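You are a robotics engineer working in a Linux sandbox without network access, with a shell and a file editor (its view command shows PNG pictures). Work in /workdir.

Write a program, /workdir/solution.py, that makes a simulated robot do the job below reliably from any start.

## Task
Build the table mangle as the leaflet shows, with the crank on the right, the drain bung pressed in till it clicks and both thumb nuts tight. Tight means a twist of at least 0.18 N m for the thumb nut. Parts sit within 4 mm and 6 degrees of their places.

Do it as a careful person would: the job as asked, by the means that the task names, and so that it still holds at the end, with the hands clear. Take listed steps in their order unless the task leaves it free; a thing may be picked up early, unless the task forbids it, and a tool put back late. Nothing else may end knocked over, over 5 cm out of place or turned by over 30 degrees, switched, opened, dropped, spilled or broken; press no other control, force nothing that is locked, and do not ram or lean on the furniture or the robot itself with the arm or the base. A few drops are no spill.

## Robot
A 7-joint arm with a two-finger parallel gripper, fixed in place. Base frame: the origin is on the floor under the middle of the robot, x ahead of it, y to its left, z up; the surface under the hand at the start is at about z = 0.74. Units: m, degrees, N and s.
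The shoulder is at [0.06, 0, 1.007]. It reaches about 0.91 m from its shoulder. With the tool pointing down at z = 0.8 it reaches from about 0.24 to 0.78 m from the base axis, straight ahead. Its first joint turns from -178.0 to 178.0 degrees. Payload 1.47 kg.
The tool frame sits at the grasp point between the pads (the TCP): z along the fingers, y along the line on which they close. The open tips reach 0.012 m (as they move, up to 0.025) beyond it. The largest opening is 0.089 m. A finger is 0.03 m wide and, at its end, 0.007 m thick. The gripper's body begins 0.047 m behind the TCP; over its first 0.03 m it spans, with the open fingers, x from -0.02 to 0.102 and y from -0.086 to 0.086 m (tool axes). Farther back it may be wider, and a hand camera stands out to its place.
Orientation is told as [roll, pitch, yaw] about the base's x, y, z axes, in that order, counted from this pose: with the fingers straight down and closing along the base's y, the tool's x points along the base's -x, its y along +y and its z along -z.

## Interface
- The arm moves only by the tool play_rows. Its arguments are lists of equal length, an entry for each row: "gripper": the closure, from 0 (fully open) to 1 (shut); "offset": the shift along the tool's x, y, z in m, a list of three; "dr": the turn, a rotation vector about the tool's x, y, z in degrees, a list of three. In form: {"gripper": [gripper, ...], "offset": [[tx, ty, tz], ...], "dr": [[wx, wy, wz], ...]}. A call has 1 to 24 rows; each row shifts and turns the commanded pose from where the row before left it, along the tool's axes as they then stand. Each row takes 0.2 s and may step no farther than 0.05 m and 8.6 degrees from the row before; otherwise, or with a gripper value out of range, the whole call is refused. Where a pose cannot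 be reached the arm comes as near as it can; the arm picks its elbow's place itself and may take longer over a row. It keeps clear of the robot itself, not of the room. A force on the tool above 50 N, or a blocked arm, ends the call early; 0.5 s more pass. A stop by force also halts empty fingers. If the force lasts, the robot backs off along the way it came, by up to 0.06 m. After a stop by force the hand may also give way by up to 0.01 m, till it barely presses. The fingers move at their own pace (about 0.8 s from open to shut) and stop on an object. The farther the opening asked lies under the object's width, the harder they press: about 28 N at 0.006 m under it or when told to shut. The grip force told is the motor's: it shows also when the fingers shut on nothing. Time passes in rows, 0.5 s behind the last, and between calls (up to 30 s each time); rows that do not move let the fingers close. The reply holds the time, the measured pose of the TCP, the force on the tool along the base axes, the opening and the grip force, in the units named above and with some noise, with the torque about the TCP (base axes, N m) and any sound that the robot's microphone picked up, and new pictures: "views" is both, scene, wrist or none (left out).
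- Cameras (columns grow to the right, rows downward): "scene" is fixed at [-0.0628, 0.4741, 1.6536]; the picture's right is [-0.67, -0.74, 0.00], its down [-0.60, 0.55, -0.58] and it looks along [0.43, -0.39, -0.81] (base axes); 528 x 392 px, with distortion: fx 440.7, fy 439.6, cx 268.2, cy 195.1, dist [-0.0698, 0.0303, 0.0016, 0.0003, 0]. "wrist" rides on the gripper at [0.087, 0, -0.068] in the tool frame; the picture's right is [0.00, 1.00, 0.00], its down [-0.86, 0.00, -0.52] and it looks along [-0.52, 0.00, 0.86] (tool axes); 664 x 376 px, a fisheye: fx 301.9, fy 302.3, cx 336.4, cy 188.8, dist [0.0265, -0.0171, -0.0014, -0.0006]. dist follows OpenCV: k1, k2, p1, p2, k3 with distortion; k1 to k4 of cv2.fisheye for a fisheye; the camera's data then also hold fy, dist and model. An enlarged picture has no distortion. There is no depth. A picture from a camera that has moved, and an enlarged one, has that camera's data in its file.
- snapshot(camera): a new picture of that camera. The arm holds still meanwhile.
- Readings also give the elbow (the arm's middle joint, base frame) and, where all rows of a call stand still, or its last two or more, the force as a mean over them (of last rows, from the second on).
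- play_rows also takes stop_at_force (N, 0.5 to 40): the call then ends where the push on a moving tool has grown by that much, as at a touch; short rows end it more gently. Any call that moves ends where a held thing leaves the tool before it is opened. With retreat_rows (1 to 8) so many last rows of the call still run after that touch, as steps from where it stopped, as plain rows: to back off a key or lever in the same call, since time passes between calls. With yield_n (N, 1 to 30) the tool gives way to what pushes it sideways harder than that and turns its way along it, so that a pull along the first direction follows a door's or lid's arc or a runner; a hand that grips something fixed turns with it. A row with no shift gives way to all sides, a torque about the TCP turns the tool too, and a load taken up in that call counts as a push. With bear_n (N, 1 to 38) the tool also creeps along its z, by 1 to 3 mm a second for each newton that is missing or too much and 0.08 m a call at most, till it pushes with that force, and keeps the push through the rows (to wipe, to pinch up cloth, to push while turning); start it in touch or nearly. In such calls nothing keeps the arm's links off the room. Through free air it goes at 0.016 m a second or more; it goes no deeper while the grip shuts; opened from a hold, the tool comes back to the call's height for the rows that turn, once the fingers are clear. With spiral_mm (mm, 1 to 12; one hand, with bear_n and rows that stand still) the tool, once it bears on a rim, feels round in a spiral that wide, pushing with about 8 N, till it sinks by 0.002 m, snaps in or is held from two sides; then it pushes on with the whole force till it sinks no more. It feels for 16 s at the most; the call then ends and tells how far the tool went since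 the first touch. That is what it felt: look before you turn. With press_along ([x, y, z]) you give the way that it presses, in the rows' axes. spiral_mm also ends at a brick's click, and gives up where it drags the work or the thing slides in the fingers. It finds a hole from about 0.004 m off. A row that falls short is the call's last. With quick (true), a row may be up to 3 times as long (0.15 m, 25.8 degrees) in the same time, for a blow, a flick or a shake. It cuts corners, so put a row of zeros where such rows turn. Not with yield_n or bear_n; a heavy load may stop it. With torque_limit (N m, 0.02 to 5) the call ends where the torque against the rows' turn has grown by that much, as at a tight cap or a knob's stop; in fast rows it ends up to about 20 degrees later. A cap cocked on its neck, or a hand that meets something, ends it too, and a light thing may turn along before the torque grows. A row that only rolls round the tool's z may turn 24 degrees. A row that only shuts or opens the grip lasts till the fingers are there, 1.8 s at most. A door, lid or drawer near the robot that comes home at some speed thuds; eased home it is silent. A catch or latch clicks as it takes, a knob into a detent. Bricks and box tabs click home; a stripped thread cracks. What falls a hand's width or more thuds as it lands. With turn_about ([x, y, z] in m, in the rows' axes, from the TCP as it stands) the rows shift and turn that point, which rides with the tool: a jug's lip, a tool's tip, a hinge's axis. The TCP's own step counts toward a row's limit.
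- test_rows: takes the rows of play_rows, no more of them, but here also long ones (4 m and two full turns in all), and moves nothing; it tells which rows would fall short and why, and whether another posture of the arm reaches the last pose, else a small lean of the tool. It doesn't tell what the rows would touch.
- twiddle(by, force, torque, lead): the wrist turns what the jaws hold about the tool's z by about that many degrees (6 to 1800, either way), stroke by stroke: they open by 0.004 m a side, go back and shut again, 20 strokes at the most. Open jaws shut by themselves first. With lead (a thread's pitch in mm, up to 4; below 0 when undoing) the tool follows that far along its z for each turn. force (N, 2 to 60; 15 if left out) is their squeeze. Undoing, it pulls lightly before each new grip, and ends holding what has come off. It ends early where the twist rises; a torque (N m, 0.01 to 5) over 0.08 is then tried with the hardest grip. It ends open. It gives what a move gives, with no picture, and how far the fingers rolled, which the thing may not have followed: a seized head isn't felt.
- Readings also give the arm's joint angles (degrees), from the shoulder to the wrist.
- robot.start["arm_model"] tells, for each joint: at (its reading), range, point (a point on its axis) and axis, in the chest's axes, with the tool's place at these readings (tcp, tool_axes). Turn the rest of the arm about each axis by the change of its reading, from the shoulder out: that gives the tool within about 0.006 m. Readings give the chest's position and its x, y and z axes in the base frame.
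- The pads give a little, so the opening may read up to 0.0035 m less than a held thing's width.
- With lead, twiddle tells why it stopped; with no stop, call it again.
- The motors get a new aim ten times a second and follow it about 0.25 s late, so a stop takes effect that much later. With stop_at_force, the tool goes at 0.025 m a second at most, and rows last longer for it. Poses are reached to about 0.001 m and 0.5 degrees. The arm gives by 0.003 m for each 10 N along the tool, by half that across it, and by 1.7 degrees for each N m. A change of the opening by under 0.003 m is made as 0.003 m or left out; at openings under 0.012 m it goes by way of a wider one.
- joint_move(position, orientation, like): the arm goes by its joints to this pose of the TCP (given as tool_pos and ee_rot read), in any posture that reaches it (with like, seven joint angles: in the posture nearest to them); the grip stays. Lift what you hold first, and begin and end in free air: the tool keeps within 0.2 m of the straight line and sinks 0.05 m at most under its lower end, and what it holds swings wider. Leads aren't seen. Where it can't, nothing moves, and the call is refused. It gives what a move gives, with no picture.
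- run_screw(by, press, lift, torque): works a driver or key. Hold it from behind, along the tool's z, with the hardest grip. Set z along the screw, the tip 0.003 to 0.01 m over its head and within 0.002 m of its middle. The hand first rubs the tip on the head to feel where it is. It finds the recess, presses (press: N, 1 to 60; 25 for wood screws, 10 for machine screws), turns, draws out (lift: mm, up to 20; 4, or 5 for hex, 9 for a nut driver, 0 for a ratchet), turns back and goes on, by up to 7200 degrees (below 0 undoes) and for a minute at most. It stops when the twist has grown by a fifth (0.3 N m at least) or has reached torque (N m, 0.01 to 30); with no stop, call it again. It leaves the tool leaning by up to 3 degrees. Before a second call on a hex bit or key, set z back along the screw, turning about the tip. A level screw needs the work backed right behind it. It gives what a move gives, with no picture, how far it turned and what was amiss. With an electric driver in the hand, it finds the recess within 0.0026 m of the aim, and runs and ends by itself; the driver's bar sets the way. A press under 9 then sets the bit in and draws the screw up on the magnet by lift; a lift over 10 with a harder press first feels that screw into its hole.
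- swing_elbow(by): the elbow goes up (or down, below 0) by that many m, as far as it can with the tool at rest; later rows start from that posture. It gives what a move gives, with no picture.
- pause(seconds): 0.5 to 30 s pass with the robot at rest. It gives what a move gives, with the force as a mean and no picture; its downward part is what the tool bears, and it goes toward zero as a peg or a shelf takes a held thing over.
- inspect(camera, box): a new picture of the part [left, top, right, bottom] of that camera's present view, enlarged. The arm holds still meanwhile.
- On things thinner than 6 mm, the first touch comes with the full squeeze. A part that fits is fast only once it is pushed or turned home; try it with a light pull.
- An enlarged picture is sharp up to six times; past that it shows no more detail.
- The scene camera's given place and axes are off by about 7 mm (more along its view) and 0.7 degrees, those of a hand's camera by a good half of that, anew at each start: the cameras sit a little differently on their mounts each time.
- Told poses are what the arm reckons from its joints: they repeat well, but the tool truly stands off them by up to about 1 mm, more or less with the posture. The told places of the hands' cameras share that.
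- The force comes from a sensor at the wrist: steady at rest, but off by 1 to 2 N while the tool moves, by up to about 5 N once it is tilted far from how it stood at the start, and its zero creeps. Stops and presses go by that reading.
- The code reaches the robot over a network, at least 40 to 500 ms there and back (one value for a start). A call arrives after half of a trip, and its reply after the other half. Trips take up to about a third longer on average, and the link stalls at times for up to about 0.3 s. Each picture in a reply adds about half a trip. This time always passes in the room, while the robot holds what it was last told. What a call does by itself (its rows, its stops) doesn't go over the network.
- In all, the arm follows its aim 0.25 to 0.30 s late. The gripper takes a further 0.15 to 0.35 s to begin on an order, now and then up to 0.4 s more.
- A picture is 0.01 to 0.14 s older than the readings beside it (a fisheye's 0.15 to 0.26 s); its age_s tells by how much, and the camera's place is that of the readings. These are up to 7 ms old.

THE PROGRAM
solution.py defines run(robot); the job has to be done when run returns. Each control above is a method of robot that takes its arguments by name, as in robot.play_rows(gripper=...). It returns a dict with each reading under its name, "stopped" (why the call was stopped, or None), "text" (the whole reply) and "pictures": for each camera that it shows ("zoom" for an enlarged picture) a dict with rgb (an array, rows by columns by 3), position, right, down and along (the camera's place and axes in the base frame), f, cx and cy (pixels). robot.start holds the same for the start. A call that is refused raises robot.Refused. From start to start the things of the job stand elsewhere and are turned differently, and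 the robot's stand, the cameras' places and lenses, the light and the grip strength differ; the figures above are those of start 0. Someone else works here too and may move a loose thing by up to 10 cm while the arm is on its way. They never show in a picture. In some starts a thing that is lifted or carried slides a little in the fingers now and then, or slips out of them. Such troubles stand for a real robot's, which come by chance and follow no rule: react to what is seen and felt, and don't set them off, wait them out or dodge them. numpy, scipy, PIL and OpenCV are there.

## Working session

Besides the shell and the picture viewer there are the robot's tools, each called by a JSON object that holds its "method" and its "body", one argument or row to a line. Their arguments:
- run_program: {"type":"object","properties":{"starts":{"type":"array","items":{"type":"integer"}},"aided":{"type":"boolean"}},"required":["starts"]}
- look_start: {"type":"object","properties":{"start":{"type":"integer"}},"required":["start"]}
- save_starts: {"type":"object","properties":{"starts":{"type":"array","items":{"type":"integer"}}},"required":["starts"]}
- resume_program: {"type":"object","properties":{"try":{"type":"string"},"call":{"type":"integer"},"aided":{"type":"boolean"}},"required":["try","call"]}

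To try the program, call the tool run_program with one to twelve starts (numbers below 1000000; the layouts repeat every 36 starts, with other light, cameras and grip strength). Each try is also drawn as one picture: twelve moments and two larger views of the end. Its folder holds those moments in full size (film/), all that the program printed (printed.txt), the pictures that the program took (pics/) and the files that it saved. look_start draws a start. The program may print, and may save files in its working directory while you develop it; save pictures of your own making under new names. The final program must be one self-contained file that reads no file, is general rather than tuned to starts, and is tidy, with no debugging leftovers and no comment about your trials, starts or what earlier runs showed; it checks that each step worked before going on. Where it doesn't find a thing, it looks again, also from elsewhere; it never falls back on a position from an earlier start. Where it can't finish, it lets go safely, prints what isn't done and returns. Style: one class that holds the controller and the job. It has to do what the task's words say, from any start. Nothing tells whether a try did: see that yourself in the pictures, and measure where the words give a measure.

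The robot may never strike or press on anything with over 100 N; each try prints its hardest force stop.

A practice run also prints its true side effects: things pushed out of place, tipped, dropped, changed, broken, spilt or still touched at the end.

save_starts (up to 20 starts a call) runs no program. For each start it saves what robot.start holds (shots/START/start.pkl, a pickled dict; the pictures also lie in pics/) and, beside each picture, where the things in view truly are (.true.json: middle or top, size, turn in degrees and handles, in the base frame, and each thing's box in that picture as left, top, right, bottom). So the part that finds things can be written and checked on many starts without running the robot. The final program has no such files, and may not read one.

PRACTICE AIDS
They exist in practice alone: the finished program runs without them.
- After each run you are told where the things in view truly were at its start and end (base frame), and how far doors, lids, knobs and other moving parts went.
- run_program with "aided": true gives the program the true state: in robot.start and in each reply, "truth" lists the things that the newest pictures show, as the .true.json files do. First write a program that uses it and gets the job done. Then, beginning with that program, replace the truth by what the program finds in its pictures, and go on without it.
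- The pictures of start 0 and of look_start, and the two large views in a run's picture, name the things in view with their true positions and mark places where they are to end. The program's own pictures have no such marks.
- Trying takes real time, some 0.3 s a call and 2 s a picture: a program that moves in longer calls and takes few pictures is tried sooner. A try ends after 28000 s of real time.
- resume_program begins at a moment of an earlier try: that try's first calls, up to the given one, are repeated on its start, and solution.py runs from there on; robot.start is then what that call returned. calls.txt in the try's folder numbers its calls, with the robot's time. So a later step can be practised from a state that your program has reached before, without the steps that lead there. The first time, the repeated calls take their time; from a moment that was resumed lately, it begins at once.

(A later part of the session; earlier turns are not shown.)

{"method": "run_program", "body": {
  "starts": [39,40,41,42,44,46,47,50]
}}

```text
start 39: the program ran to its end; ended at 2296 s after 937 calls; force stops 0; side effects: none; picture: runs/034_start39/film.png
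truly, at the start (base frame, m): drip pan middle [0.035, 0.481, 0.759], turned 128.0 degrees; crank roller middle [0.418, 0.104, 0.771], turned 45.0 degrees; plain roller middle [0.141, 0.566, 0.776], turned 45.0 degrees; bronze bearing middle [0.502, 0.338, 0.762], turned -51.0 degrees; pressure block middle [0.527, 0.145, 0.765], turned -45.0 degrees; pressure spring middle [0.502, 0.25, 0.76], turned -3.0 degrees; bronze bearing middle [0.566, 0.11, 0.762], turned -66.0 degrees; pressure block middle [0.599, 0.148, 0.765], turned 41.0 degrees; pressure spring middle [0.542, 0.074, 0.76], turned -47.0 degrees; top bar middle [0.229, 0.598, 0.763], turned 138.0 degrees; splash guard middle [0.605, 0.265, 0.779], turned -45.0 degrees; thumb nut middle [0.581, 0.233, 0.757], turned 13.0 degrees; thumb nut middle [0.634, 0.189, 0.757], turned -34.0 degrees; drain bung middle [0.104, 0.345, 0.757], turned 91.0 degrees; mangle frame middle [0.307, 0.349, 0.846], turned -45.0 degrees
truly, at the end (base frame, m): drip pan middle [0.304, 0.348, 0.773], turned -45.0 degrees; crank roller middle [0.322, 0.327, 0.803], turned -135.0 degrees; plain roller middle [0.303, 0.347, 0.862], turned -135.0 degrees; bronze bearing middle [0.378, 0.272, 0.812], turned -45.0 degrees; pressure block middle [0.23, 0.42, 0.889], turned -45.0 degrees; pressure spring middle [0.377, 0.408, 0.756], turned 73.0 degrees; bronze bearing middle [0.23, 0.421, 0.812], turned -45.0 degrees; pressure block middle [0.378, 0.272, 0.889], turned -45.0 degrees; pressure spring middle [0.229, 0.419, 0.907], turned -19.0 degrees; top bar middle [0.228, 0.6, 0.763], turned 137.0 degrees; splash guard middle [0.605, 0.265, 0.779], turned -45.0 degrees; thumb nut middle [0.581, 0.234, 0.757], turned 13.0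 degrees; thumb nut middle [0.634, 0.189, 0.757], turned -33.0 degrees; drain bung middle [0.323, 0.29, 0.776], turned 160.0 degrees; mangle frame middle [0.307, 0.349, 0.846], turned -45.0 degrees; mangle board middle [0.318, 0.361, 0.751], turned -45.0 degrees
Stopped: a step went wrong too often. Not done: the right spring, the top bar, the left thumb nut, the right thumb nut, the splash guard.

start 40: the program ran to its end; ended at 2035 s after 874 calls; force stops 0; side effects: none; picture: runs/034_start40/film.png
truly, at the start (base frame, m): drip pan middle [0.526, -0.055, 0.759], turned 47.0 degrees; crank roller middle [0.14, -0.453, 0.771], turned -45.0 degrees; plain roller middle [0.601, -0.177, 0.776], turned -45.0 degrees; bronze bearing middle [0.285, -0.48, 0.762], turned -2.0 degrees; pressure block middle [0.151, -0.547, 0.765], turned -33.0 degrees; pressure spring middle [0.355, -0.539, 0.76], turned 76.0 degrees; bronze bearing middle [0.274, -0.574, 0.762], turned 44.0 degrees; pressure block middle [0.115, -0.582, 0.765], turned 131.0 degrees; pressure spring middle [0.305, -0.598, 0.76], turned 110.0 degrees; top bar middle [0.661, -0.23, 0.763], turned -135.0 degrees; splash guard middle [0.301, -0.64, 0.779], turned -135.0 degrees; thumb nut middle [0.203, -0.583, 0.757], turned -171.0 degrees; thumb nut middle [0.187, -0.654, 0.757], turned -135.0 degrees; drain bung middle [0.396, -0.143, 0.757], turned 98.0 degrees; mangle frame middle [0.385, -0.342, 0.846], turned -135.0 degrees; mangle board middle [0.396, -0.354, 0.751], turned -135.0 degrees
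truly, at the end (base frame, m): drip pan middle [0.381, -0.341, 0.773], turned -135.0 degrees; crank roller middle [0.363, -0.356, 0.803], turned 135.0 degrees; plain roller middle [0.382, -0.339, 0.862], turned 135.0 degrees; bronze bearing middle [0.306, -0.413, 0.812], turned 45.0 degrees; pressure block middle [0.307, -0.413, 0.889], turned 45.0 degrees; bronze bearing middle [0.456, -0.265, 0.812], turned 45.0 degrees; pressure block middle [0.456, -0.265, 0.889], turned -135.0 degrees; top bar middle [0.382, -0.34, 0.926], turned -135.0 degrees; splash guard middle [0.423, -0.38, 0.804], turned -135.0 degrees; thumb nut middle [0.321, -0.428, 0.946], turned 6.0 degrees; thumb nut middle [0.442, -0.251, 0.946], turned -123.0 degrees; drain bung middle [0.322, -0.36, 0.776], turned 133.0 degrees; mangle frame middle [0.384, -0.342, 0.846], turned -135.0 degrees; mangle board middle [0.396, -0.354, 0.751], turned -135.0 degrees
Stopped: a step went wrong too often. Not done: the splash guard.

start 41: the program ran to its end; ended at 839 s after 376 calls; force stops 0; side effects: none; picture: runs/034_start41/film.png
truly, at the start (base frame, m): drip pan middle [0.078, 0.53, 0.759], turned -45.0 degrees; crank roller middle [0.453, 0.14, 0.771], turned 45.0 degrees; plain roller middle [0.177, 0.601, 0.776], turned 45.0 degrees; bronze bearing middle [0.477, 0.265, 0.762], turned -45.0 degrees; pressure block middle [0.577, 0.299, 0.765], turned 150.0 degrees; pressure spring middle [0.55, 0.348, 0.76], turned -33.0 degrees; bronze bearing middle [0.509, 0.188, 0.762], turned -48.0 degrees; pressure block middle [0.594, 0.136, 0.765], turned 28.0 degrees; pressure spring middle [0.532, 0.267, 0.76], turned -152.0 degrees; top bar middle [0.23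, 0.661, 0.763], turned -45.0 degrees; splash guard middle [0.64, 0.301, 0.779], turned -45.0 degrees; thumb nut middle [0.629, 0.247, 0.757], turned 67.0 degrees; thumb nut middle [0.654, 0.188, 0.757], turned -45.0 degrees; drain bung middle [0.19, 0.366, 0.757], turned 166.0 degrees; mangle frame middle [0.342, 0.385, 0.846], turned -45.0 degrees; mangle board middle [0.353, 0.396, 0.751], turned -45.0 degrees
truly, at the end (base frame, m): drip pan middle [0.34, 0.383, 0.773], turned -45.0 degrees; crank roller middle [0.356, 0.364, 0.803], turned -135.0 degrees; plain roller middle [0.339, 0.382, 0.862], turned -135.0 degrees; bronze bearing middle [0.413, 0.308, 0.812], turned -45.0 degrees; pressure block middle [0.265, 0.456, 0.889], turned 135.0 degrees; pressure spring middle [0.55, 0.348, 0.76], turned -33.0 degrees; bronze bearing middle [0.265, 0.457, 0.812], turned -45.0 degrees; pressure block middle [0.573, 0.124, 0.762], turned -126.0 degrees; pressure spring middle [0.532, 0.267, 0.76], turned -152.0 degrees; top bar middle [0.23, 0.661, 0.763], turned -45.0 degrees; splash guard middle [0.64, 0.301, 0.779], turned -45.0 degrees; thumb nut middle [0.629, 0.247, 0.757], turned 67.0 degrees; thumb nut middle [0.654, 0.188, 0.757], turned -45.0 degrees; drain bung middle [0.359, 0.325, 0.776], turned 64.0 degrees; mangle frame middle [0.342, 0.385, 0.846], turned -45.0 degrees; mangle board middle [0.354, 0.396, 0.751], turned -45.0 degrees
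Stopped: a step went wrong too often. Not done: the right pressure block, the left spring, the right spring, the top bar, the left thumb nut, the right thumb nut, the splash guard.

start 42: the program ran to its end; ended at 1804 s after 769 calls; force stops 0; side effects: none; picture: runs/034_start42/film.png
truly, at the start (base frame, m): drip pan middle [0.155, 0.548, 0.759], turned -46.0 degrees; crank roller middle [0.524, 0.14, 0.771], turned 45.0 degrees; plain roller middle [0.247, 0.601, 0.776], turned 45.0 degrees; bronze bearing middle [0.548, 0.265, 0.762], turned -45.0 degrees; pressure block middle [0.633, 0.18, 0.765], turned -45.0 degrees; pressure spring middle [0.619, 0.373, 0.76], turned -171.0 degrees; bronze bearing middle [0.585, 0.231, 0.762], turned -64.0 degrees; pressure block middle [0.675, 0.138, 0.765], turned -45.0 degrees; pressure spring middle [0.643, 0.308, 0.76], turned -20.0 degrees; top bar middle [0.3, 0.661, 0.763], turned -45.0 degrees; splash guard middle [0.711, 0.301, 0.779], turned -45.0 degrees; thumb nut middle [0.705, 0.258, 0.757], turned -118.0 degrees; thumb nut middle [0.725, 0.188, 0.757], turned -45.0 degrees; drain bung middle [0.226, 0.389, 0.757], turned -124.0 degrees; mangle frame middle [0.413, 0.385, 0.846], turned -45.0 degrees; mangle board middle [0.424, 0.396, 0.751], turned -45.0 degrees
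truly, at the end (base frame, m): drip pan middle [0.411, 0.383, 0.773], turned -45.0 degrees; crank roller middle [0.428, 0.363, 0.803], turned -135.0 degrees; plain roller middle [0.41, 0.382, 0.862], turned -135.0 degrees; bronze bearing middle [0.484, 0.308, 0.812], turned -45.0 degrees; pressure block middle [0.484, 0.308, 0.889], turned -45.0 degrees; pressure spring middle [0.483, 0.307, 0.907], turned -120.0 degrees; bronze bearing middle [0.336, 0.457, 0.812], turned -45.0 degrees; pressure block middle [0.336, 0.456, 0.889], turned -45.0 degrees; top bar middle [0.409, 0.383, 0.926], turned -45.0 degrees; splash guard middle [0.596, 0.413, 0.751], turned -45.0 degrees; thumb nut middle [0.499, 0.322, 0.946], turned -114.0 degrees; thumb nut middle [0.321, 0.442, 0.946], turned -40.0 degrees; drain bung middle [0.43, 0.324, 0.776], turned 86.0 degrees; mangle frame middle [0.413, 0.385, 0.846], turned -45.0 degrees; mangle board middle [0.424, 0.396, 0.751], turned -45.0 degrees
Stopped: a step went wrong too often. Not done: the splash guard.

start 44: the program ran to its end; ended at 1268 s after 557 calls; force stops 0; side effects: none; picture: runs/034_start44/film.png
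truly, at the start (base frame, m): drip pan middle [0.184, 0.424, 0.759], turned -45.0 degrees; crank roller middle [0.559, 0.034, 0.771], turned 45.0 degrees; plain roller middle [0.283, 0.495, 0.776], turned 38.0 degrees; bronze bearing middle [0.559, 0.154, 0.762], turned -36.0 degrees; pressure block middle [0.667, 0.058, 0.765], turned 148.0 degrees; pressure spring middle [0.634, 0.229, 0.76], turned 115.0 degrees; bronze bearing middle [0.655, 0.13, 0.762], turned -40.0 degrees; pressure block middle [0.711, 0.032, 0.765], turned -45.0 degrees; pressure spring middle [0.675, 0.166, 0.76], turned -45.0 degrees; top bar middle [0.336, 0.555, 0.763], turned -45.0 degrees; splash guard middle [0.746, 0.195, 0.779], turned -45.0 degrees; thumb nut middle [0.718, 0.124, 0.757], turned -45.0 degrees; thumb nut middle [0.773, 0.108, 0.757], turned -100.0 degrees; drain bung middle [0.254, 0.318, 0.762], turned -45.0 degrees; mangle frame middle [0.448, 0.279, 0.846], turned -45.0 degrees; mangle board middle [0.46, 0.29, 0.751], turned -45.0 degrees
truly, at the end (base frame, m): drip pan middle [0.447, 0.276, 0.773], turned -45.0 degrees; crank roller middle [0.463, 0.256, 0.803], turned -135.0 degrees; plain roller middle [0.445, 0.277, 0.862], turned -135.0 degrees; bronze bearing middle [0.52, 0.201, 0.812], turned 135.0 degrees; pressure block middle [0.371, 0.351, 0.889], turned 135.0 degrees; pressure spring middle [0.423, 0.424, 0.756], turned 103.0 degrees; bronze bearing middle [0.371, 0.35, 0.812], turned -45.0 degrees; pressure block middle [0.52, 0.202, 0.889], turned 135.0 degrees; pressure spring middle [0.371, 0.351, 0.907], turned -8.0 degrees; top bar middle [0.336, 0.556, 0.763], turned -45.0 degrees; splash guard middle [0.746, 0.195, 0.779], turned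 -45.0 degrees; thumb nut middle [0.718, 0.124, 0.757], turned -45.0 degrees; thumb nut middle [0.773, 0.108, 0.757], turned -100.0 degrees; drain bung middle [0.467, 0.217, 0.776], turned -63.0 degrees; mangle frame middle [0.448, 0.279, 0.846], turned -45.0 degrees; mangle board middle [0.46, 0.29, 0.751], turned -45.0 degrees
Stopped: a step went wrong too often. Not done: the right spring, the top bar, the left thumb nut, the right thumb nut, the splash guard.

start 46: the program ran to its end; ended at 1766 s after 719 calls; force stops 0; side effects: none; picture: runs/034_start46/film.png
truly, at the start (base frame, m): drip pan middle [0.341, 0.381, 0.759], turned -74.0 degrees; crank roller middle [0.319, -0.172, 0.771], turned 0.0 degrees; plain roller middle [0.45, 0.35, 0.776], turned 0.0 degrees; bronze bearing middle [0.393, -0.109, 0.762], turned 96.0 degrees; pressure block middle [0.425, -0.22, 0.765], turned -90.0 degrees; pressure spring middle [0.575, -0.296, 0.76], turned 99.0 degrees; bronze bearing middle [0.425, -0.16, 0.762], turned -90.0 degrees; pressure block middle [0.406, -0.277, 0.765], turned 33.0 degrees; pressure spring middle [0.537, -0.234, 0.76], turned 60.0 degrees; top bar middle [0.53, 0.355, 0.763], turned -90.0 degrees; splash guard middle [0.565, -0.19, 0.779], turned -90.0 degrees; thumb nut middle [0.495, -0.22, 0.757], turned -90.0 degrees; thumb nut middle [0.495, -0.28, 0.757], turned -90.0 degrees; drain bung middle [0.287, 0.236, 0.757], turned 70.0 degrees; mangle frame middle [0.414, 0.08, 0.846], turned -90.0 degrees; mangle board middle [0.43, 0.08, 0.751], turned -90.0 degrees
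truly, at the end (base frame, m): drip pan middle [0.412, 0.08, 0.773], turned -90.0 degrees; crank roller middle [0.354, -0.175, 0.767], turned 165.0 degrees; plain roller middle [0.45, 0.35, 0.776], turned 0.0 degrees; bronze bearing middle [0.41, 0.185, 0.812], turned 91.0 degrees; pressure block middle [0.322, -0.18, 0.764], turned -101.0 degrees; pressure spring middle [0.575, -0.296, 0.76], turned 99.0 degrees; bronze bearing middle [0.41, -0.025, 0.812], turned 90.0 degrees; pressure block middle [0.379, -0.288, 0.762], turned -12.0 degrees; pressure spring middle [0.537, -0.234, 0.76], turned 60.0 degrees; top bar middle [0.53, 0.357, 0.763], turned -89.0 degrees; splash guard middle [0.565, -0.19, 0.779], turned -90.0 degrees; thumb nut middle [0.495, -0.22, 0.757], turned -90.0 degrees; thumb nut middle [0.495, -0.28, 0.757], turned -90.0 degrees; drain bung middle [0.384, 0.025, 0.776], turned 19.0 degrees; mangle frame middle [0.414, 0.08, 0.846], turned -90.0 degrees; mangle board middle [0.43, 0.08, 0.751], turned -90.0 degrees
Stopped: a step went wrong too often. Not done: the crank roller, the plain roller, the left pressure block, the right pressure block, the left spring, the right spring, the top bar, the left thumb nut, the right thumb nut, the splash guard.

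start 47: the program ran to its end; ended at 1160 s after 471 calls; force stops 1, the hardest at 50 N; side effects: none; picture: runs/034_start47/film.png
truly, at the start (base frame, m): drip pan middle [0.46, -0.148, 0.759], turned -135.0 degrees; crank roller middle [0.069, -0.524, 0.771], turned -45.0 degrees; plain roller middle [0.53, -0.247, 0.776], turned -52.0 degrees; bronze bearing middle [0.194, -0.548, 0.762], turned -135.0 degrees; pressure block middle [0.112, -0.655, 0.765], turned 61.0 degrees; pressure spring middle [0.244, -0.598, 0.76], turned -135.0 degrees; bronze bearing middle [0.132, -0.597, 0.762], turned -71.0 degrees; pressure block middle [0.056, -0.667, 0.765], turned 147.0 degrees; pressure spring middle [0.079, -0.699, 0.76], turned -99.0 degrees; top bar middle [0.59, -0.301, 0.763], turned -135.0 degrees; splash guard middle [0.23, -0.711, 0.779], turned -135.0 degrees; thumb nut middle [0.181, -0.679, 0.757], turned 153.0 degrees; thumb nut middle [0.137, -0.75, 0.757], turned 34.0 degrees; drain bung middle [0.354, -0.219, 0.762], turned -135.0 degrees; mangle frame middle [0.314, -0.413, 0.846], turned -135.0 degrees; mangle board middle [0.325, -0.424, 0.751], turned -135.0 degrees
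truly, at the end (base frame, m): drip pan middle [0.312, -0.412, 0.773], turned -135.0 degrees; crank roller middle [0.292, -0.428, 0.803], turned 135.0 degrees; plain roller middle [0.311, -0.41, 0.862], turned 135.0 degrees; bronze bearing middle [0.237, -0.484, 0.812], turned -135.0 degrees; pressure block middle [0.386, -0.336, 0.889], turned 45.0 degrees; pressure spring middle [0.465, -0.38, 0.756], turned 35.0 degrees; bronze bearing middle [0.386, -0.336, 0.812], turned 45.0 degrees; pressure block middle [0.237, -0.484, 0.889], turned -135.0 degrees; pressure spring middle [0.079, -0.699, 0.76], turned -100.0 degrees; top bar middle [0.59, -0.301, 0.763], turned -135.0 degrees; splash guard middle [0.23, -0.711, 0.779], turned -135.0 degrees; thumb nut middle [0.181, -0.679, 0.757], turned 153.0 degrees; thumb nut middle [0.137, -0.75, 0.757], turned 34.0 degrees; drain bung middle [0.253, -0.431, 0.776], turned -143.0 degrees; mangle frame middle [0.314, -0.413, 0.846], turned -135.0 degrees; mangle board middle [0.325, -0.424, 0.751], turned -135.0 degrees
Stopped: a step went wrong too often. Not done: the left spring, the right spring, the top bar, the left thumb nut, the right thumb nut, the splash guard.

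start 50: the program ran to its end; ended at 363 s after 188 calls; force stops 0; side effects: none; picture: runs/034_start50/film.png
truly, at the start (base frame, m): drip pan middle [0.042, 0.636, 0.759], turned -45.0 degrees; crank roller middle [0.418, 0.246, 0.771], turned 45.0 degrees; plain roller middle [0.141, 0.707, 0.776], turned 45.0 degrees; bronze bearing middle [0.442, 0.371, 0.762], turned -45.0 degrees; pressure block middle [0.51, 0.369, 0.765], turned -164.0 degrees; pressure spring middle [0.693, 0.342, 0.76], turned 62.0 degrees; bronze bearing middle [0.465, 0.308, 0.762], turned 26.0 degrees; pressure block middle [0.569, 0.244, 0.765], turned -45.0 degrees; pressure spring middle [0.602, 0.366, 0.76], turned -74.0 degrees; top bar middle [0.194, 0.767, 0.763], turned -45.0 degrees; splash guard middle [0.604, 0.407, 0.779], turned -45.0 degrees; thumb nut middle [0.523, 0.279, 0.757], turned -128.0 degrees; thumb nut middle [0.619, 0.294, 0.757], turned -45.0 degrees; drain bung middle [0.196, 0.425, 0.757], turned -141.0 degrees; mangle frame middle [0.307, 0.491, 0.846], turned -45.0 degrees; mangle board middle [0.318, 0.502, 0.751], turned -45.0 degrees
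truly, at the end (base frame, m): drip pan middle [0.126, 0.667, 0.785], turned -45.0 degrees; crank roller middle [0.418, 0.246, 0.771], turned 45.0 degrees; plain roller middle [0.141, 0.707, 0.776], turned 48.0 degrees; bronze bearing middle [0.442, 0.371, 0.762], turned -45.0 degrees; pressure block middle [0.51, 0.369, 0.765], turned -164.0 degrees; pressure spring middle [0.693, 0.342, 0.76], turned 62.0 degrees; bronze bearing middle [0.465, 0.308, 0.762], turned 26.0 degrees; pressure block middle [0.569, 0.244, 0.765], turned -45.0 degrees; pressure spring middle [0.602, 0.366, 0.76], turned -74.0 degrees; top bar middle [0.194, 0.767, 0.763], turned -45.0 degrees; splash guard middle [0.604, 0.407, 0.779], turned -45.0 degrees; thumb nut middle [0.523, 0.279, 0.757], turned -128.0 degrees; thumb nut middle [0.619, 0.294, 0.757], turned -45.0 degrees; drain bung middle [0.196, 0.425, 0.757], turned -141.0 degrees; mangle frame middle [0.307, 0.491, 0.846], turned -45.0 degrees; mangle board middle [0.318, 0.502, 0.751], turned -45.0 degrees
Stopped: a step went wrong too often. Not done: the drip pan, the drain bung, the left bearing, the right bearing, the crank roller, the plain roller, the left pressure block, the right pressure block, the left spring, the right spring, the top bar, the left thumb nut, the right thumb nut, the splash guard.
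```

```bash
cd /workdir; for n in 39 44 47; do echo "--- $n"; grep 'SAY\|SLIP\|leant\|aside\|Error\|force' runs/034_start$n/log.txt | grep -v "slipped out" | cut -c1-175 | head -22; done; wc -l /tmp/mc1.txt; grep -c FAIL /tmp/mc1.txt
```

```text
--- 39
   90   SLIP pan after 11.2 s, 230 mm [-241.1 108.8 75.7 | 0.1 0.0 29.0] call 37
  209   move aside [-150.5 -151.6 8.2 | -35.8 84.7 35.8] -> ('[-72.5 121.5 8.5 | -12.4 89.4 12.4]', 'tool', '[-141.4 -142.3 29.2 | 165.8 70.1 0.0]') 2.7s
  312 SAY Trouble: the bung is not in its place. pic 36 call 137
  400   move aside [56.5 -27.4 26.0 | 125.5 -3.9 125.5] -> None 4.6s
  400   DRAG aside [56.5 -27.4 26.0 | 125.5 -3.9 125.5] tool [60.5 -23.0 60.6 | 40.7 150.2 -9.0] [-39.  23.   0.]
  424 SAY Trouble: the bung was hemmed in. pic 46 call 169
  488   move aside [54.2 -28.2 26.3 | 125.0 -4.8 125.0] -> None 5.3s
  488   DRAG aside [54.2 -28.2 26.3 | 125.0 -4.8 125.0] tool [58.2 -24.0 60.9 | 40.7 150.2 -9.0] [-39.  23.   0.]
  512 SAY Trouble: the bung was hemmed in. pic 56 call 202
  602   move aside [52.9 -25.9 26.6 | 126.5 -1.7 126.5] -> None 14.5s
  602   DRAG aside [52.9 -25.9 26.6 | 126.5 -1.7 126.5] tool [58.7 -18.9 61.2 | 60.3 144.3 -13.4] [-32.  32.   0.]
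  627 SAY Trouble: the bung was hemmed in. pic 66 call 235
  694   move aside [51.9 -23.7 26.3 | -123.7 -7.4 -123.7] -> None 9.7s
  694   DRAG aside [51.9 -23.7 26.3 | -123.7 -7.4 -123.7] tool [57.4 -29.4 60.9 | -59.4 144.6 13.2] [-32.  32.   0.]
  722 SAY Trouble: the bung was hemmed in. pic 76 call 269
  791   move aside [46.6 -15.2 19.7 | 54.0 -4.0 163.2] -> None 52.7s
  791   DRAG aside [46.6 -15.2 19.7 | 54.0 -4.0 163.2] tool [49.0 -25.2 68.8 | -78.3 136.6 17.3] [-39.  23.   0.]
  844 SAY Trouble: the bung was hemmed in. pic 86 call 303
  910   move aside [47.2 -9.5 26.0 | -47.2 -80.7 -47.2] -> ('[-12.3 120.7 8.5 | -116.8 -19.9 -116.8]', 'tool', '[39.2 4.8 46.8 | 87.4 149.3 -6.1]') 3.3s
 1015 SAY Trouble: the bung is not in its place. pic 106 call 377
 1082   move aside [-75.2 -12.4 27.2 | -69.2 -69.4 -69.2] -> ('[-42.2 120.5 8.5 | -116.3 -20.7 -116.3]', 'tool', '[-65.9 0.6 46.9 | 0.3 -172.0 0.0]') 6.6s
 1168   SLIP bung after 9.4 s, 166 mm [29.8 8.8 96.1 | 28.3 16.6 131.3] call 441
--- 44
  380   SLIP plain roller after 6.1 s, 132 mm [-258.1 118.3 77.5 | -0.4 0.2 -179.7] call 189
  506   SLIP block after 8.8 s, 335 mm [80.4 109.8 55.3 | -0.1 -0.0 0.1] call 255
  578 SAY Trouble: the arm fell short. pic 58 call 277
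  706   move aside [136.6 113.2 13.2 | 7.8 89.8 -7.8] -> ('[231.8 -39.3 12.5 | -46.8 80.9 46.8]', 'tool', '[142.0 112.2 33.8 | 179.3 -15.6 0.0]') 11.3s
  762   move aside [232.3 -39.6 13.5 | -47.0 80.8 47.0] -> ('[359.3 30.8 2.3 | -10.5 12.4 79.9]', 'tool', '[245.6 -16.2 31.7 | 142.2 82.7 -31.5]') 2.9s
  896   SLIP spring after 7.9 s, 360 mm [-146.6 107.5 93.2 | 0.0 -0.3 89.6] call 418
 1075   move aside [86.3 36.4 35.7 | 0.0 -90.0 0.0] -> None 3.9s
 1075 SAY Trouble: the hand has no room to get at the spring. pic 115 call 486
 1092   move aside [86.3 36.4 35.7 | 0.0 -90.0 0.0] -> None 3.5s
 1092 SAY Trouble: the hand has no room to get at the spring. pic 116 call 493
 1108   move aside [86.3 36.4 35.7 | 0.0 -90.0 0.0] -> None 4.1s
 1108 SAY Trouble: the hand has no room to get at the spring. pic 117 call 499
 1125   move aside [86.3 36.4 35.7 | 0.0 -90.0 0.0] -> None 4.2s
 1125 SAY Trouble: the hand has no room to get at the spring. pic 118 call 505
 1142   move aside [86.3 36.4 35.7 | 0.0 -90.0 0.0] -> None 3.5s
 1142 SAY Trouble: the hand has no room to get at the spring. pic 119 call 511
 1157   move aside [86.3 36.4 35.7 | 0.0 -90.0 0.0] -> None 3.4s
 1157 SAY Trouble: the hand has no room to get at the spring. pic 120 call 517
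 1173   move aside [86.3 36.4 35.7 | 0.0 -90.0 0.0] -> None 4.1s
 1173 SAY Trouble: the hand has no room to get at the spring. pic 121 call 523
 1190   move aside [86.3 36.4 35.7 | 0.0 -90.0 0.0] -> None 4.0s
 1190 SAY Trouble: the hand has no room to get at the spring. pic 122 call 529
--- 47
   84   SLIP pan after 1.2 s, 29 mm [-290.3 -80.1 29.0 | 0.2 0.2 0.1] call 34
  170 SAY Trouble: the arm fell short. pic 22 call 69
  383    ROBOT heard: snap / stopped in row 3: the force on the tool passed its limit at 50 N (the readings are from after the stop); the commanded pose is now the measured on
  480   move aside [180.0 84.6 -0.5 | 0.0 0.0 -8.4] -> ('[240.0 -25.0 -0.9 | -0.0 0.0 -8.4]', 'tool', '[180.0 84.6 31.4 | -162.0 -78.4 -0.0]') 2.7s
  626   SLIP plain roller after 9.6 s, 170 mm [-200.7 118.0 78.4 | -0.1 0.5 -180.0] call 272
  730 SAY Trouble: the block is not where it was. pic 76 call 316
  922   SLIP spring after 14.5 s, 637 mm [-132.8 69.9 199.1 | 0.0 -0.2 90.3] call 398
  988 SAY Trouble: the arm fell short. pic 101 call 414
 1004 SAY Trouble: the arm fell short. pic 101 call 420
 1019 SAY Trouble: the arm fell short. pic 101 call 425
 1034 SAY Trouble: the arm fell short. pic 101 call 430
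 1050 SAY Trouble: the arm fell short. pic 101 call 435
 1067 SAY Trouble: the arm fell short. pic 101 call 440
 1085 SAY Trouble: the arm fell short. pic 101 call 446
 1101 SAY Trouble: the arm fell short. pic 101 call 451
 1117 SAY Trouble: the arm fell short. pic 101 call 456
 1131 SAY Trouble: the arm fell short. pic 101 call 461
 1147 SAY Trouble: the arm fell short. pic 101 call 466
 1147 SAY Stopped: a step went wrong too often. Not done: the left spring, the right spring, the top bar, the left thumb nut, the right thumb nut, the splash guard. pic 101 ca
111 /tmp/mc1.txt
14
```

```bash
pgrep -fa t16.py; cd /workdir; wc -l src/*; tail -30 /tmp/mc1.txt; ls runs | tail -12
```

```text
  173 src/a_geometry.py
  213 src/b_models.py
  258 src/c_vision.py
  173 src/d_arm.py
  883 src/e_class.py
  219 src/f_job.py
    5 src/z_run.py
 1924 total
86 34 spring [193.8 171.5 10.0 | 0.0 0.0 47.4] c6 move ok11  34s
87 22 block [-216.2 23.6 16.5 | 0.0 0.0 154.1] c30 ok4  2s
88 18 bearing [124.4 87.9 13.0 | 87.9 -157.1 -0.0] c4 tip tip ok8  12s
89 30 spring [152.5 -118.9 10.0 | -0.0 -0.0 -165.6] c30 ok12  9s
90 23 plain roller [-42.7 133.0 22.0 | -0.0 -0.0 -159.3] c2 ok2  1s
91 26 bearing [210.7 -34.6 12.5 | 46.3 81.1 -46.3] c18 tip ok8  9s
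92 16 spring [254.4 181.9 7.7 | 30.7 86.2 -30.7] c5 NOROOM FAIL 2s
93 34 guard [174.4 -114.9 2.5 | 26.1 -112.8 -112.8] c30 drag drag drag drag drag drag drag drag FAIL 3s
94 1 bearing [270.5 125.8 12.5 | 53.8 77.9 -53.8] c1 tip ok8  3s
95 16 block [-180.7 -7.4 16.5 | 0.0 0.0 147.7] c27 ok6  5s
96 29 bar [-15.0 134.1 6.1 | -0.0 -0.0 -167.1] c7 ok6  0s
97 4 spring [12.9 177.3 10.0 | 0.0 0.0 64.8] c10 ok14  10s
98 12 guard [-60.1 157.1 2.5 | 1.3 126.7 126.7] c6 drag drag drag drag drag drag drag drag FAIL 4s
99 34 block [7.9 175.4 16.5 | 63.6 -168.4 -0.0] c4 tip tip ok4  24s
100 27 nut [-204.6 178.3 8.1 | 0.0 0.0 102.5] c4 ok8  1s
101 11 guard [-92.8 117.5 2.5 | 11.9 -121.4 -121.4] c11 drag drag drag drag drag drag drag drag FAIL 5s
102 15 bearing [184.3 41.8 13.0 | 174.9 -42.4 -0.0] c7 move tip tip ok8  29s
Traceback (most recent call last):
  File "/workdir/dev/t16.py", line 27, in <module>
    grips,seats,ml=step_grips(b,name);out=[];t=time.time();first=fmt(inv(b.frame)@shift(*apply(pose,k.core)-pose[:3,3])@pose)
                   ~~~~~~~~~~^^^^^^^^
  File "<string>", line 6, in step_grips
  File "<string>", line 1773, in fit_crank_roller
  File "<string>", line 1516, in move_aside
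  File "<string>", line 1405, in pick
  File "<string>", line 1397, in last_look
  File "<string>", line 943, in travel
  File "<string>", line 888, in move
  File "<string>", line 878, in play
AttributeError: type object 'R' has no attribute 'play_rows'
033_start41
033_start43
033_start45
033_start50
034_start39
034_start40
034_start41
034_start42
034_start44
034_start46
034_start47
034_start50
```

```bash
cd /workdir; cat src/f_job.py
```

```text
    # ------------------------------------------------------------ the leaflet's steps

    def fit_plainly(self, name, seat, grips, entry, slack=1.5, most_lift=0.0, guided=None, rise=40):
        """Installs a part that goes straight down onto its seat; from the height guided on, it cannot stray."""
        def put(plan):
            self.insert(plan, entry, slack if guided is None else guided - plan.lift)
            self.release(plan, rise)
        return self.install(name, seat, grips, put, most_lift)

    def fit_pan(self):
        """The pan comes in from behind, over the guard's sockets and between the posts."""
        def slide_in(plan):
            self.insert(plan, 28, 2.5, margin=4)
            self.release(plan, 40)

        grips = [grip_of((x * ahead, 0, 6 + abs(lean) / 4), heading, lean, 86, 1.4, abs(x + 26) / 5)
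                 for (heading, ahead), x, lean in product(((0, 1), (180, -1)), (-26, -32), (0, -10, 10))]
        self.install("pan", shift(z=13.3), grips, slide_in)

    def fit_bung(self):
        """The bung topples easily, so a steeply leaning hand takes it as it lies and sets it in."""
        pan = next(part for part in self.parts if part.kind.name == "pan")
        seat = inv(self.frame) @ pan.pose @ shift(*DRAIN, -0.5)
        bung = self.fit_plainly("bung", seat, [grip_of((7, 0, 13.5), 0, 33, 17, 2.5)], 4, 2.5, 3, rise=25)
        self.press_bung(bung)
        if not self.check_seat(bung.kind, seat) or "snap" not in self.heard:
            raise RuntimeError("the bung has not clicked home")

    def press_bung(self, bung):
        """Presses the bung straight home with the flat of the shut finger tips."""
        pushes = []
        for x, y in product((-11, -8, 8, 11), (0, -2.5, 2.5)):
            push = grip_of((x, y, 26), 0, 0, 0, 0, abs(x) / 5 + abs(y) / 5)
            way = self.best_way(bung, [bung.pose @ spin("z", turn) for turn in range(0, 360, 5)], push)
            if way.cost < np.inf:
                pushes.append((way.cost + push.cost, way.pose @ push.pose))
        if not pushes:
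            raise RuntimeError("the hand has no room to press the bung")
        goal = min(pushes, key=lambda push: push[0])[1]
        self.set_opening(0)
        self.travel(shift(z=12) @ goal)
        self.settle(shift(z=7) @ goal, 0.6)
        if self.sink(9, pace=2) < 7:
            for force in (15, 25, 32, 38):
                if "snap" not in self.heard:
                    self.bear(force, 10)
        self.play(shift(z=45) @ self.aim, pace=8)

    def fit_bearing(self, side):
        """The hand has no room far down the posts, so the bearing slides the last of the way."""
        grips = [grip_of((0, y, 16), 90, lean, 25, play, abs(y) / 8 + 4 - play)
                 for y, lean, play in product((0, -6, 6), (0, -10, 10, -20, 20), (4, 2.5))]
        self.fit_plainly("bearing", shift(side * POST_X, 0, 50), grips, POST_TOP - 50,
                         most_lift=64, guided=95, rise=100)

    def fit_roller(self, name, height, rolls):
        """Sets a roller into the slots; the hand may take it from any of these angles round its axis."""
        def lower(plan):
            self.insert(plan, POST_TOP + 15 - height, 2.5)
            self.release(plan, 60)

        grips = []
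        for roll, (heading, ahead), x, z, lean in product(rolls, ((0, 1), (180, -1)), (-26, 0), (-18, -10),
                                                          range(-20, 21, 10)):
            grips.append(grip_of((x * ahead, 0, z), heading, lean, 44, 5, abs(x + 26) / 10 + (z + 18) / 2))
            grips[-1].pose = spin("x", -roll) @ grips[-1].pose
        seats = [shift(z=height) @ spin("x", roll) for roll in rolls]
        return self.install(name, seats[0], grips, lower, aims=seats)

    def fit_crank_roller(self):
        for part in [part for part in self.parts if part.kind.small and not part.placed]:
            if clearance([(part.kind.model, part.pose)], [(self.crank_room, self.frame)], 1) < 1:
                self.move_aside(part)
        roller = self.fit_roller("crank roller", 69, range(-20, 340, 20))
        for _ in range(3):
            angle = self.crank_angle(roller)
            if abs(angle) < 4 or abs(angle) > 115:
                return
            self.lower_crank(angle)

    def crank_angle(self, roller):
        """Looks how far the handle stands from hanging straight down; toward the back is positive."""
        view = self.look(apply(self.frame, [150, 0, 50]), -85, 20, 260, 90)
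        blockers, guesses = self.things(roller), []
        for angle in range(-180, 180, 15):
            pose = self.frame @ shift(z=69) @ spin("x", angle - 90)
            guesses.append(search(self.crank, pose, [view], (2, 0, 0, 9, 0, 0), blockers, self.frame @ shift(z=69),
                                  rounds=3))
        roller.pose = max(guesses, key=lambda guess: guess[1])[0]
        handle = (inv(self.frame) @ roller.pose)[:3, 1]
        return np.degrees(np.arctan2(handle[1], -handle[2]))

    def lower_crank(self, angle):
        """Eases the handle down with the shut fingers till it hangs as in the leaflet."""
        side = np.sign(angle)
        hand = spin("y", 12) @ hand_at(90) @ shift(z=-tip_reach(0))
        way = [self.frame @ shift(162, side * (21 + CRANK_RADIUS * np.sin(turn)), 62 - CRANK_RADIUS * np.cos(turn)) @ hand
               for turn in np.radians(np.linspace(abs(angle) + 20, 0, 7))]
        self.set_opening(0)
        self.travel(shift(z=20) @ way[0])
        self.play(*way, pace=5, stop_at_force=8)
        self.move(shift(*15 * side * self.frame[:3, 1]) @ self.aim, pace=8)
        self.rise(70)

    def fit_plain_roller(self):
        self.fit_roller("plain roller", 113, (0, -25, 25))

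    def fit_block(self, side):
        grips = [grip_of((0, y, 14), 90, lean, 25, play, abs(y) / 4 + 4 - play)
                 for y, lean, play in product((0, -6, 6), (0, -10, 10, -20, 20), (4, 2.5))]
        self.fit_plainly("block", shift(side * POST_X, 0, 124), grips, POST_TOP - 124, most_lift=4, guided=20, rise=60)

    def fit_spring(self, side):
        grips = [grip_of((x, 0, 16.5), 0, lean, 15.6, 3, abs(x) / 4) for x, lean in product((0, -5, 5), (0, -8, 8))]
        self.fit_plainly("spring", shift(side * POST_X, 0, 148), grips, POST_TOP - 148, most_lift=7.7)

    def fit_bar(self):
        grips = [grip_of((x, 0, z + abs(lean) / 4), 0, lean, 56, 4, abs(x) / 5 + (z + 5) / 2)
                 for x, z, lean in product((0, 15, -15, 30, -30), (-5, 2), range(-40, 41, 10))]
        self.fit_plainly("bar", shift(z=POST_TOP), grips, STUD_TOP - POST_TOP)

    def fit_nut(self, side):
        def screw_on(plan):
            self.insert(plan, STUD_TOP - 190, 2)
            self.held = None
            plan.part.pose, plan.part.placed = self.frame @ seat, True
            self.tighten()
            self.rise(40)

        seat = shift(side * POST_X, side * STUD_Y, POST_TOP + 12)
        grips = [grip_of((0, 0, 4), 0, 0, 29.5, play, 4 - play) for play in (4, 2.5)]
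        self.install("nut", seat, grips, screw_on, aims=[shift(z=7) @ seat])

    def tighten(self):
        """Turns the nut between the fingers till it is tight."""
        for _ in range(5):
            self.read(self.robot.twiddle(by=1800, force=15, torque=NUT_TWIST, lead=1.0))
            self.aim, self.opening = self.tool, self.gap
            if "torque asked for" in str(self.reply["stopped"]):
                return
        raise RuntimeError("the nut does not tighten")

    def fit_guard(self):
        """The bar is in an upright hand's way, so the guard enters leaning back and slides home."""
        def slip_in(plan):
            def tool_at(x, y, z, lean, drawn=0):
                guard = shift(x, SLOT_Y + y, z) @ spin("x", -lean) @ shift(z=drawn) @ inv(behind) @ plan.seat
                return self.frame @ guard @ inv(plan.part.in_hand)

            self.bring(tool_at(0, 22, 56, 15))
            for x, y in SECOND_TRIES:
                self.move(tool_at(0, 2, 53, 15), pace=10, still=3)
                self.line_up()
                self.settle(tool_at(x, y, 44, 14), 0.35)
                self.play(tool_at(x, y - 0.7, 33, 11.5), pace=2, stop_at_force=5)
                self.move(self.aim, still=2)
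                self.line_up()
                ends = apply(inv(self.frame) @ self.tool @ plan.part.in_hand, [(-85, 0, 0), (85, 0, 0)])
                if ends[:, 2].max() < 36:
                    break
            else:
                raise RuntimeError("the guard does not go in")
            self.held = None
            self.set_opening(12)
            plan.part.pose, plan.part.placed = self.frame @ seat, True
            drawn = 50 - apply(inv(plan.part.in_hand), [0, 0, tip_reach(self.gap)])[2]
            self.play(tool_at(x, y - 1, 33, 14, drawn), tool_at(x, y - 18, 35.5, 22, drawn),
                      pace=3, still=3, stop_at_force=5)
            self.move(tool_at(x, y + 5, 80, 22, drawn), pace=10)

        seat, behind = shift(0, SLOT_Y, 13), shift(0, SLOT_Y + 27, 48) @ spin("x", -12)
        grips = [grip_of((x, 0, 35), 0, lean, 5, 3.5, abs(x) / 10) for x, lean in product((0, 25, -25), range(-20, 21, 10))]
        self.install("guard", seat, grips, slip_in, aims=[behind])

    def steps(self):
        return [("the drip pan", self.fit_pan, ()),
                ("the drain bung", self.fit_bung, ()),
                ("the left bearing", self.fit_bearing, (-1,)),
                ("the right bearing", self.fit_bearing, (1,)),
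                ("the crank roller", self.fit_crank_roller, ()),
                ("the plain roller", self.fit_plain_roller, ()),
                ("the left pressure block", self.fit_block, (-1,)),
                ("the right pressure block", self.fit_block, (1,)),
                ("the left spring", self.fit_spring, (-1,)),
                ("the right spring", self.fit_spring, (1,)),
                ("the top bar", self.fit_bar, ()),
                ("the left thumb nut", self.fit_nut, (-1,)),
                ("the right thumb nut", self.fit_nut, (1,)),
                ("the splash guard", self.fit_guard, ())]

    def persist(self, step, arguments):
        """Does a step, and after trouble puts things in order and does it again."""
        for attempt in range(TRIES):
            try:
                if attempt:
                    self.clear_hand()
                return step(*arguments)
            except (RuntimeError, self.robot.Refused) as trouble:
                print(f"Trouble: {trouble}.")
        raise RuntimeError("a step went wrong too often")

    def withdraw(self):
        """Leaves the hand empty and high over the table."""
        try:
            self.clear_hand()
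        except (RuntimeError, self.robot.Refused) as trouble:
            print(f"Trouble while withdrawing: {trouble}.")

    def build(self):
        steps = self.steps()
        try:
            self.survey()
            while steps:
                self.persist(*steps[0][1:])
                del steps[0]
            print("The mangle is built.")
        except (RuntimeError, self.robot.Refused) as trouble:
            print(f"Stopped: {trouble}. Not done: {', '.join(name for name, _, _ in steps)}.")
        self.withdraw()
```

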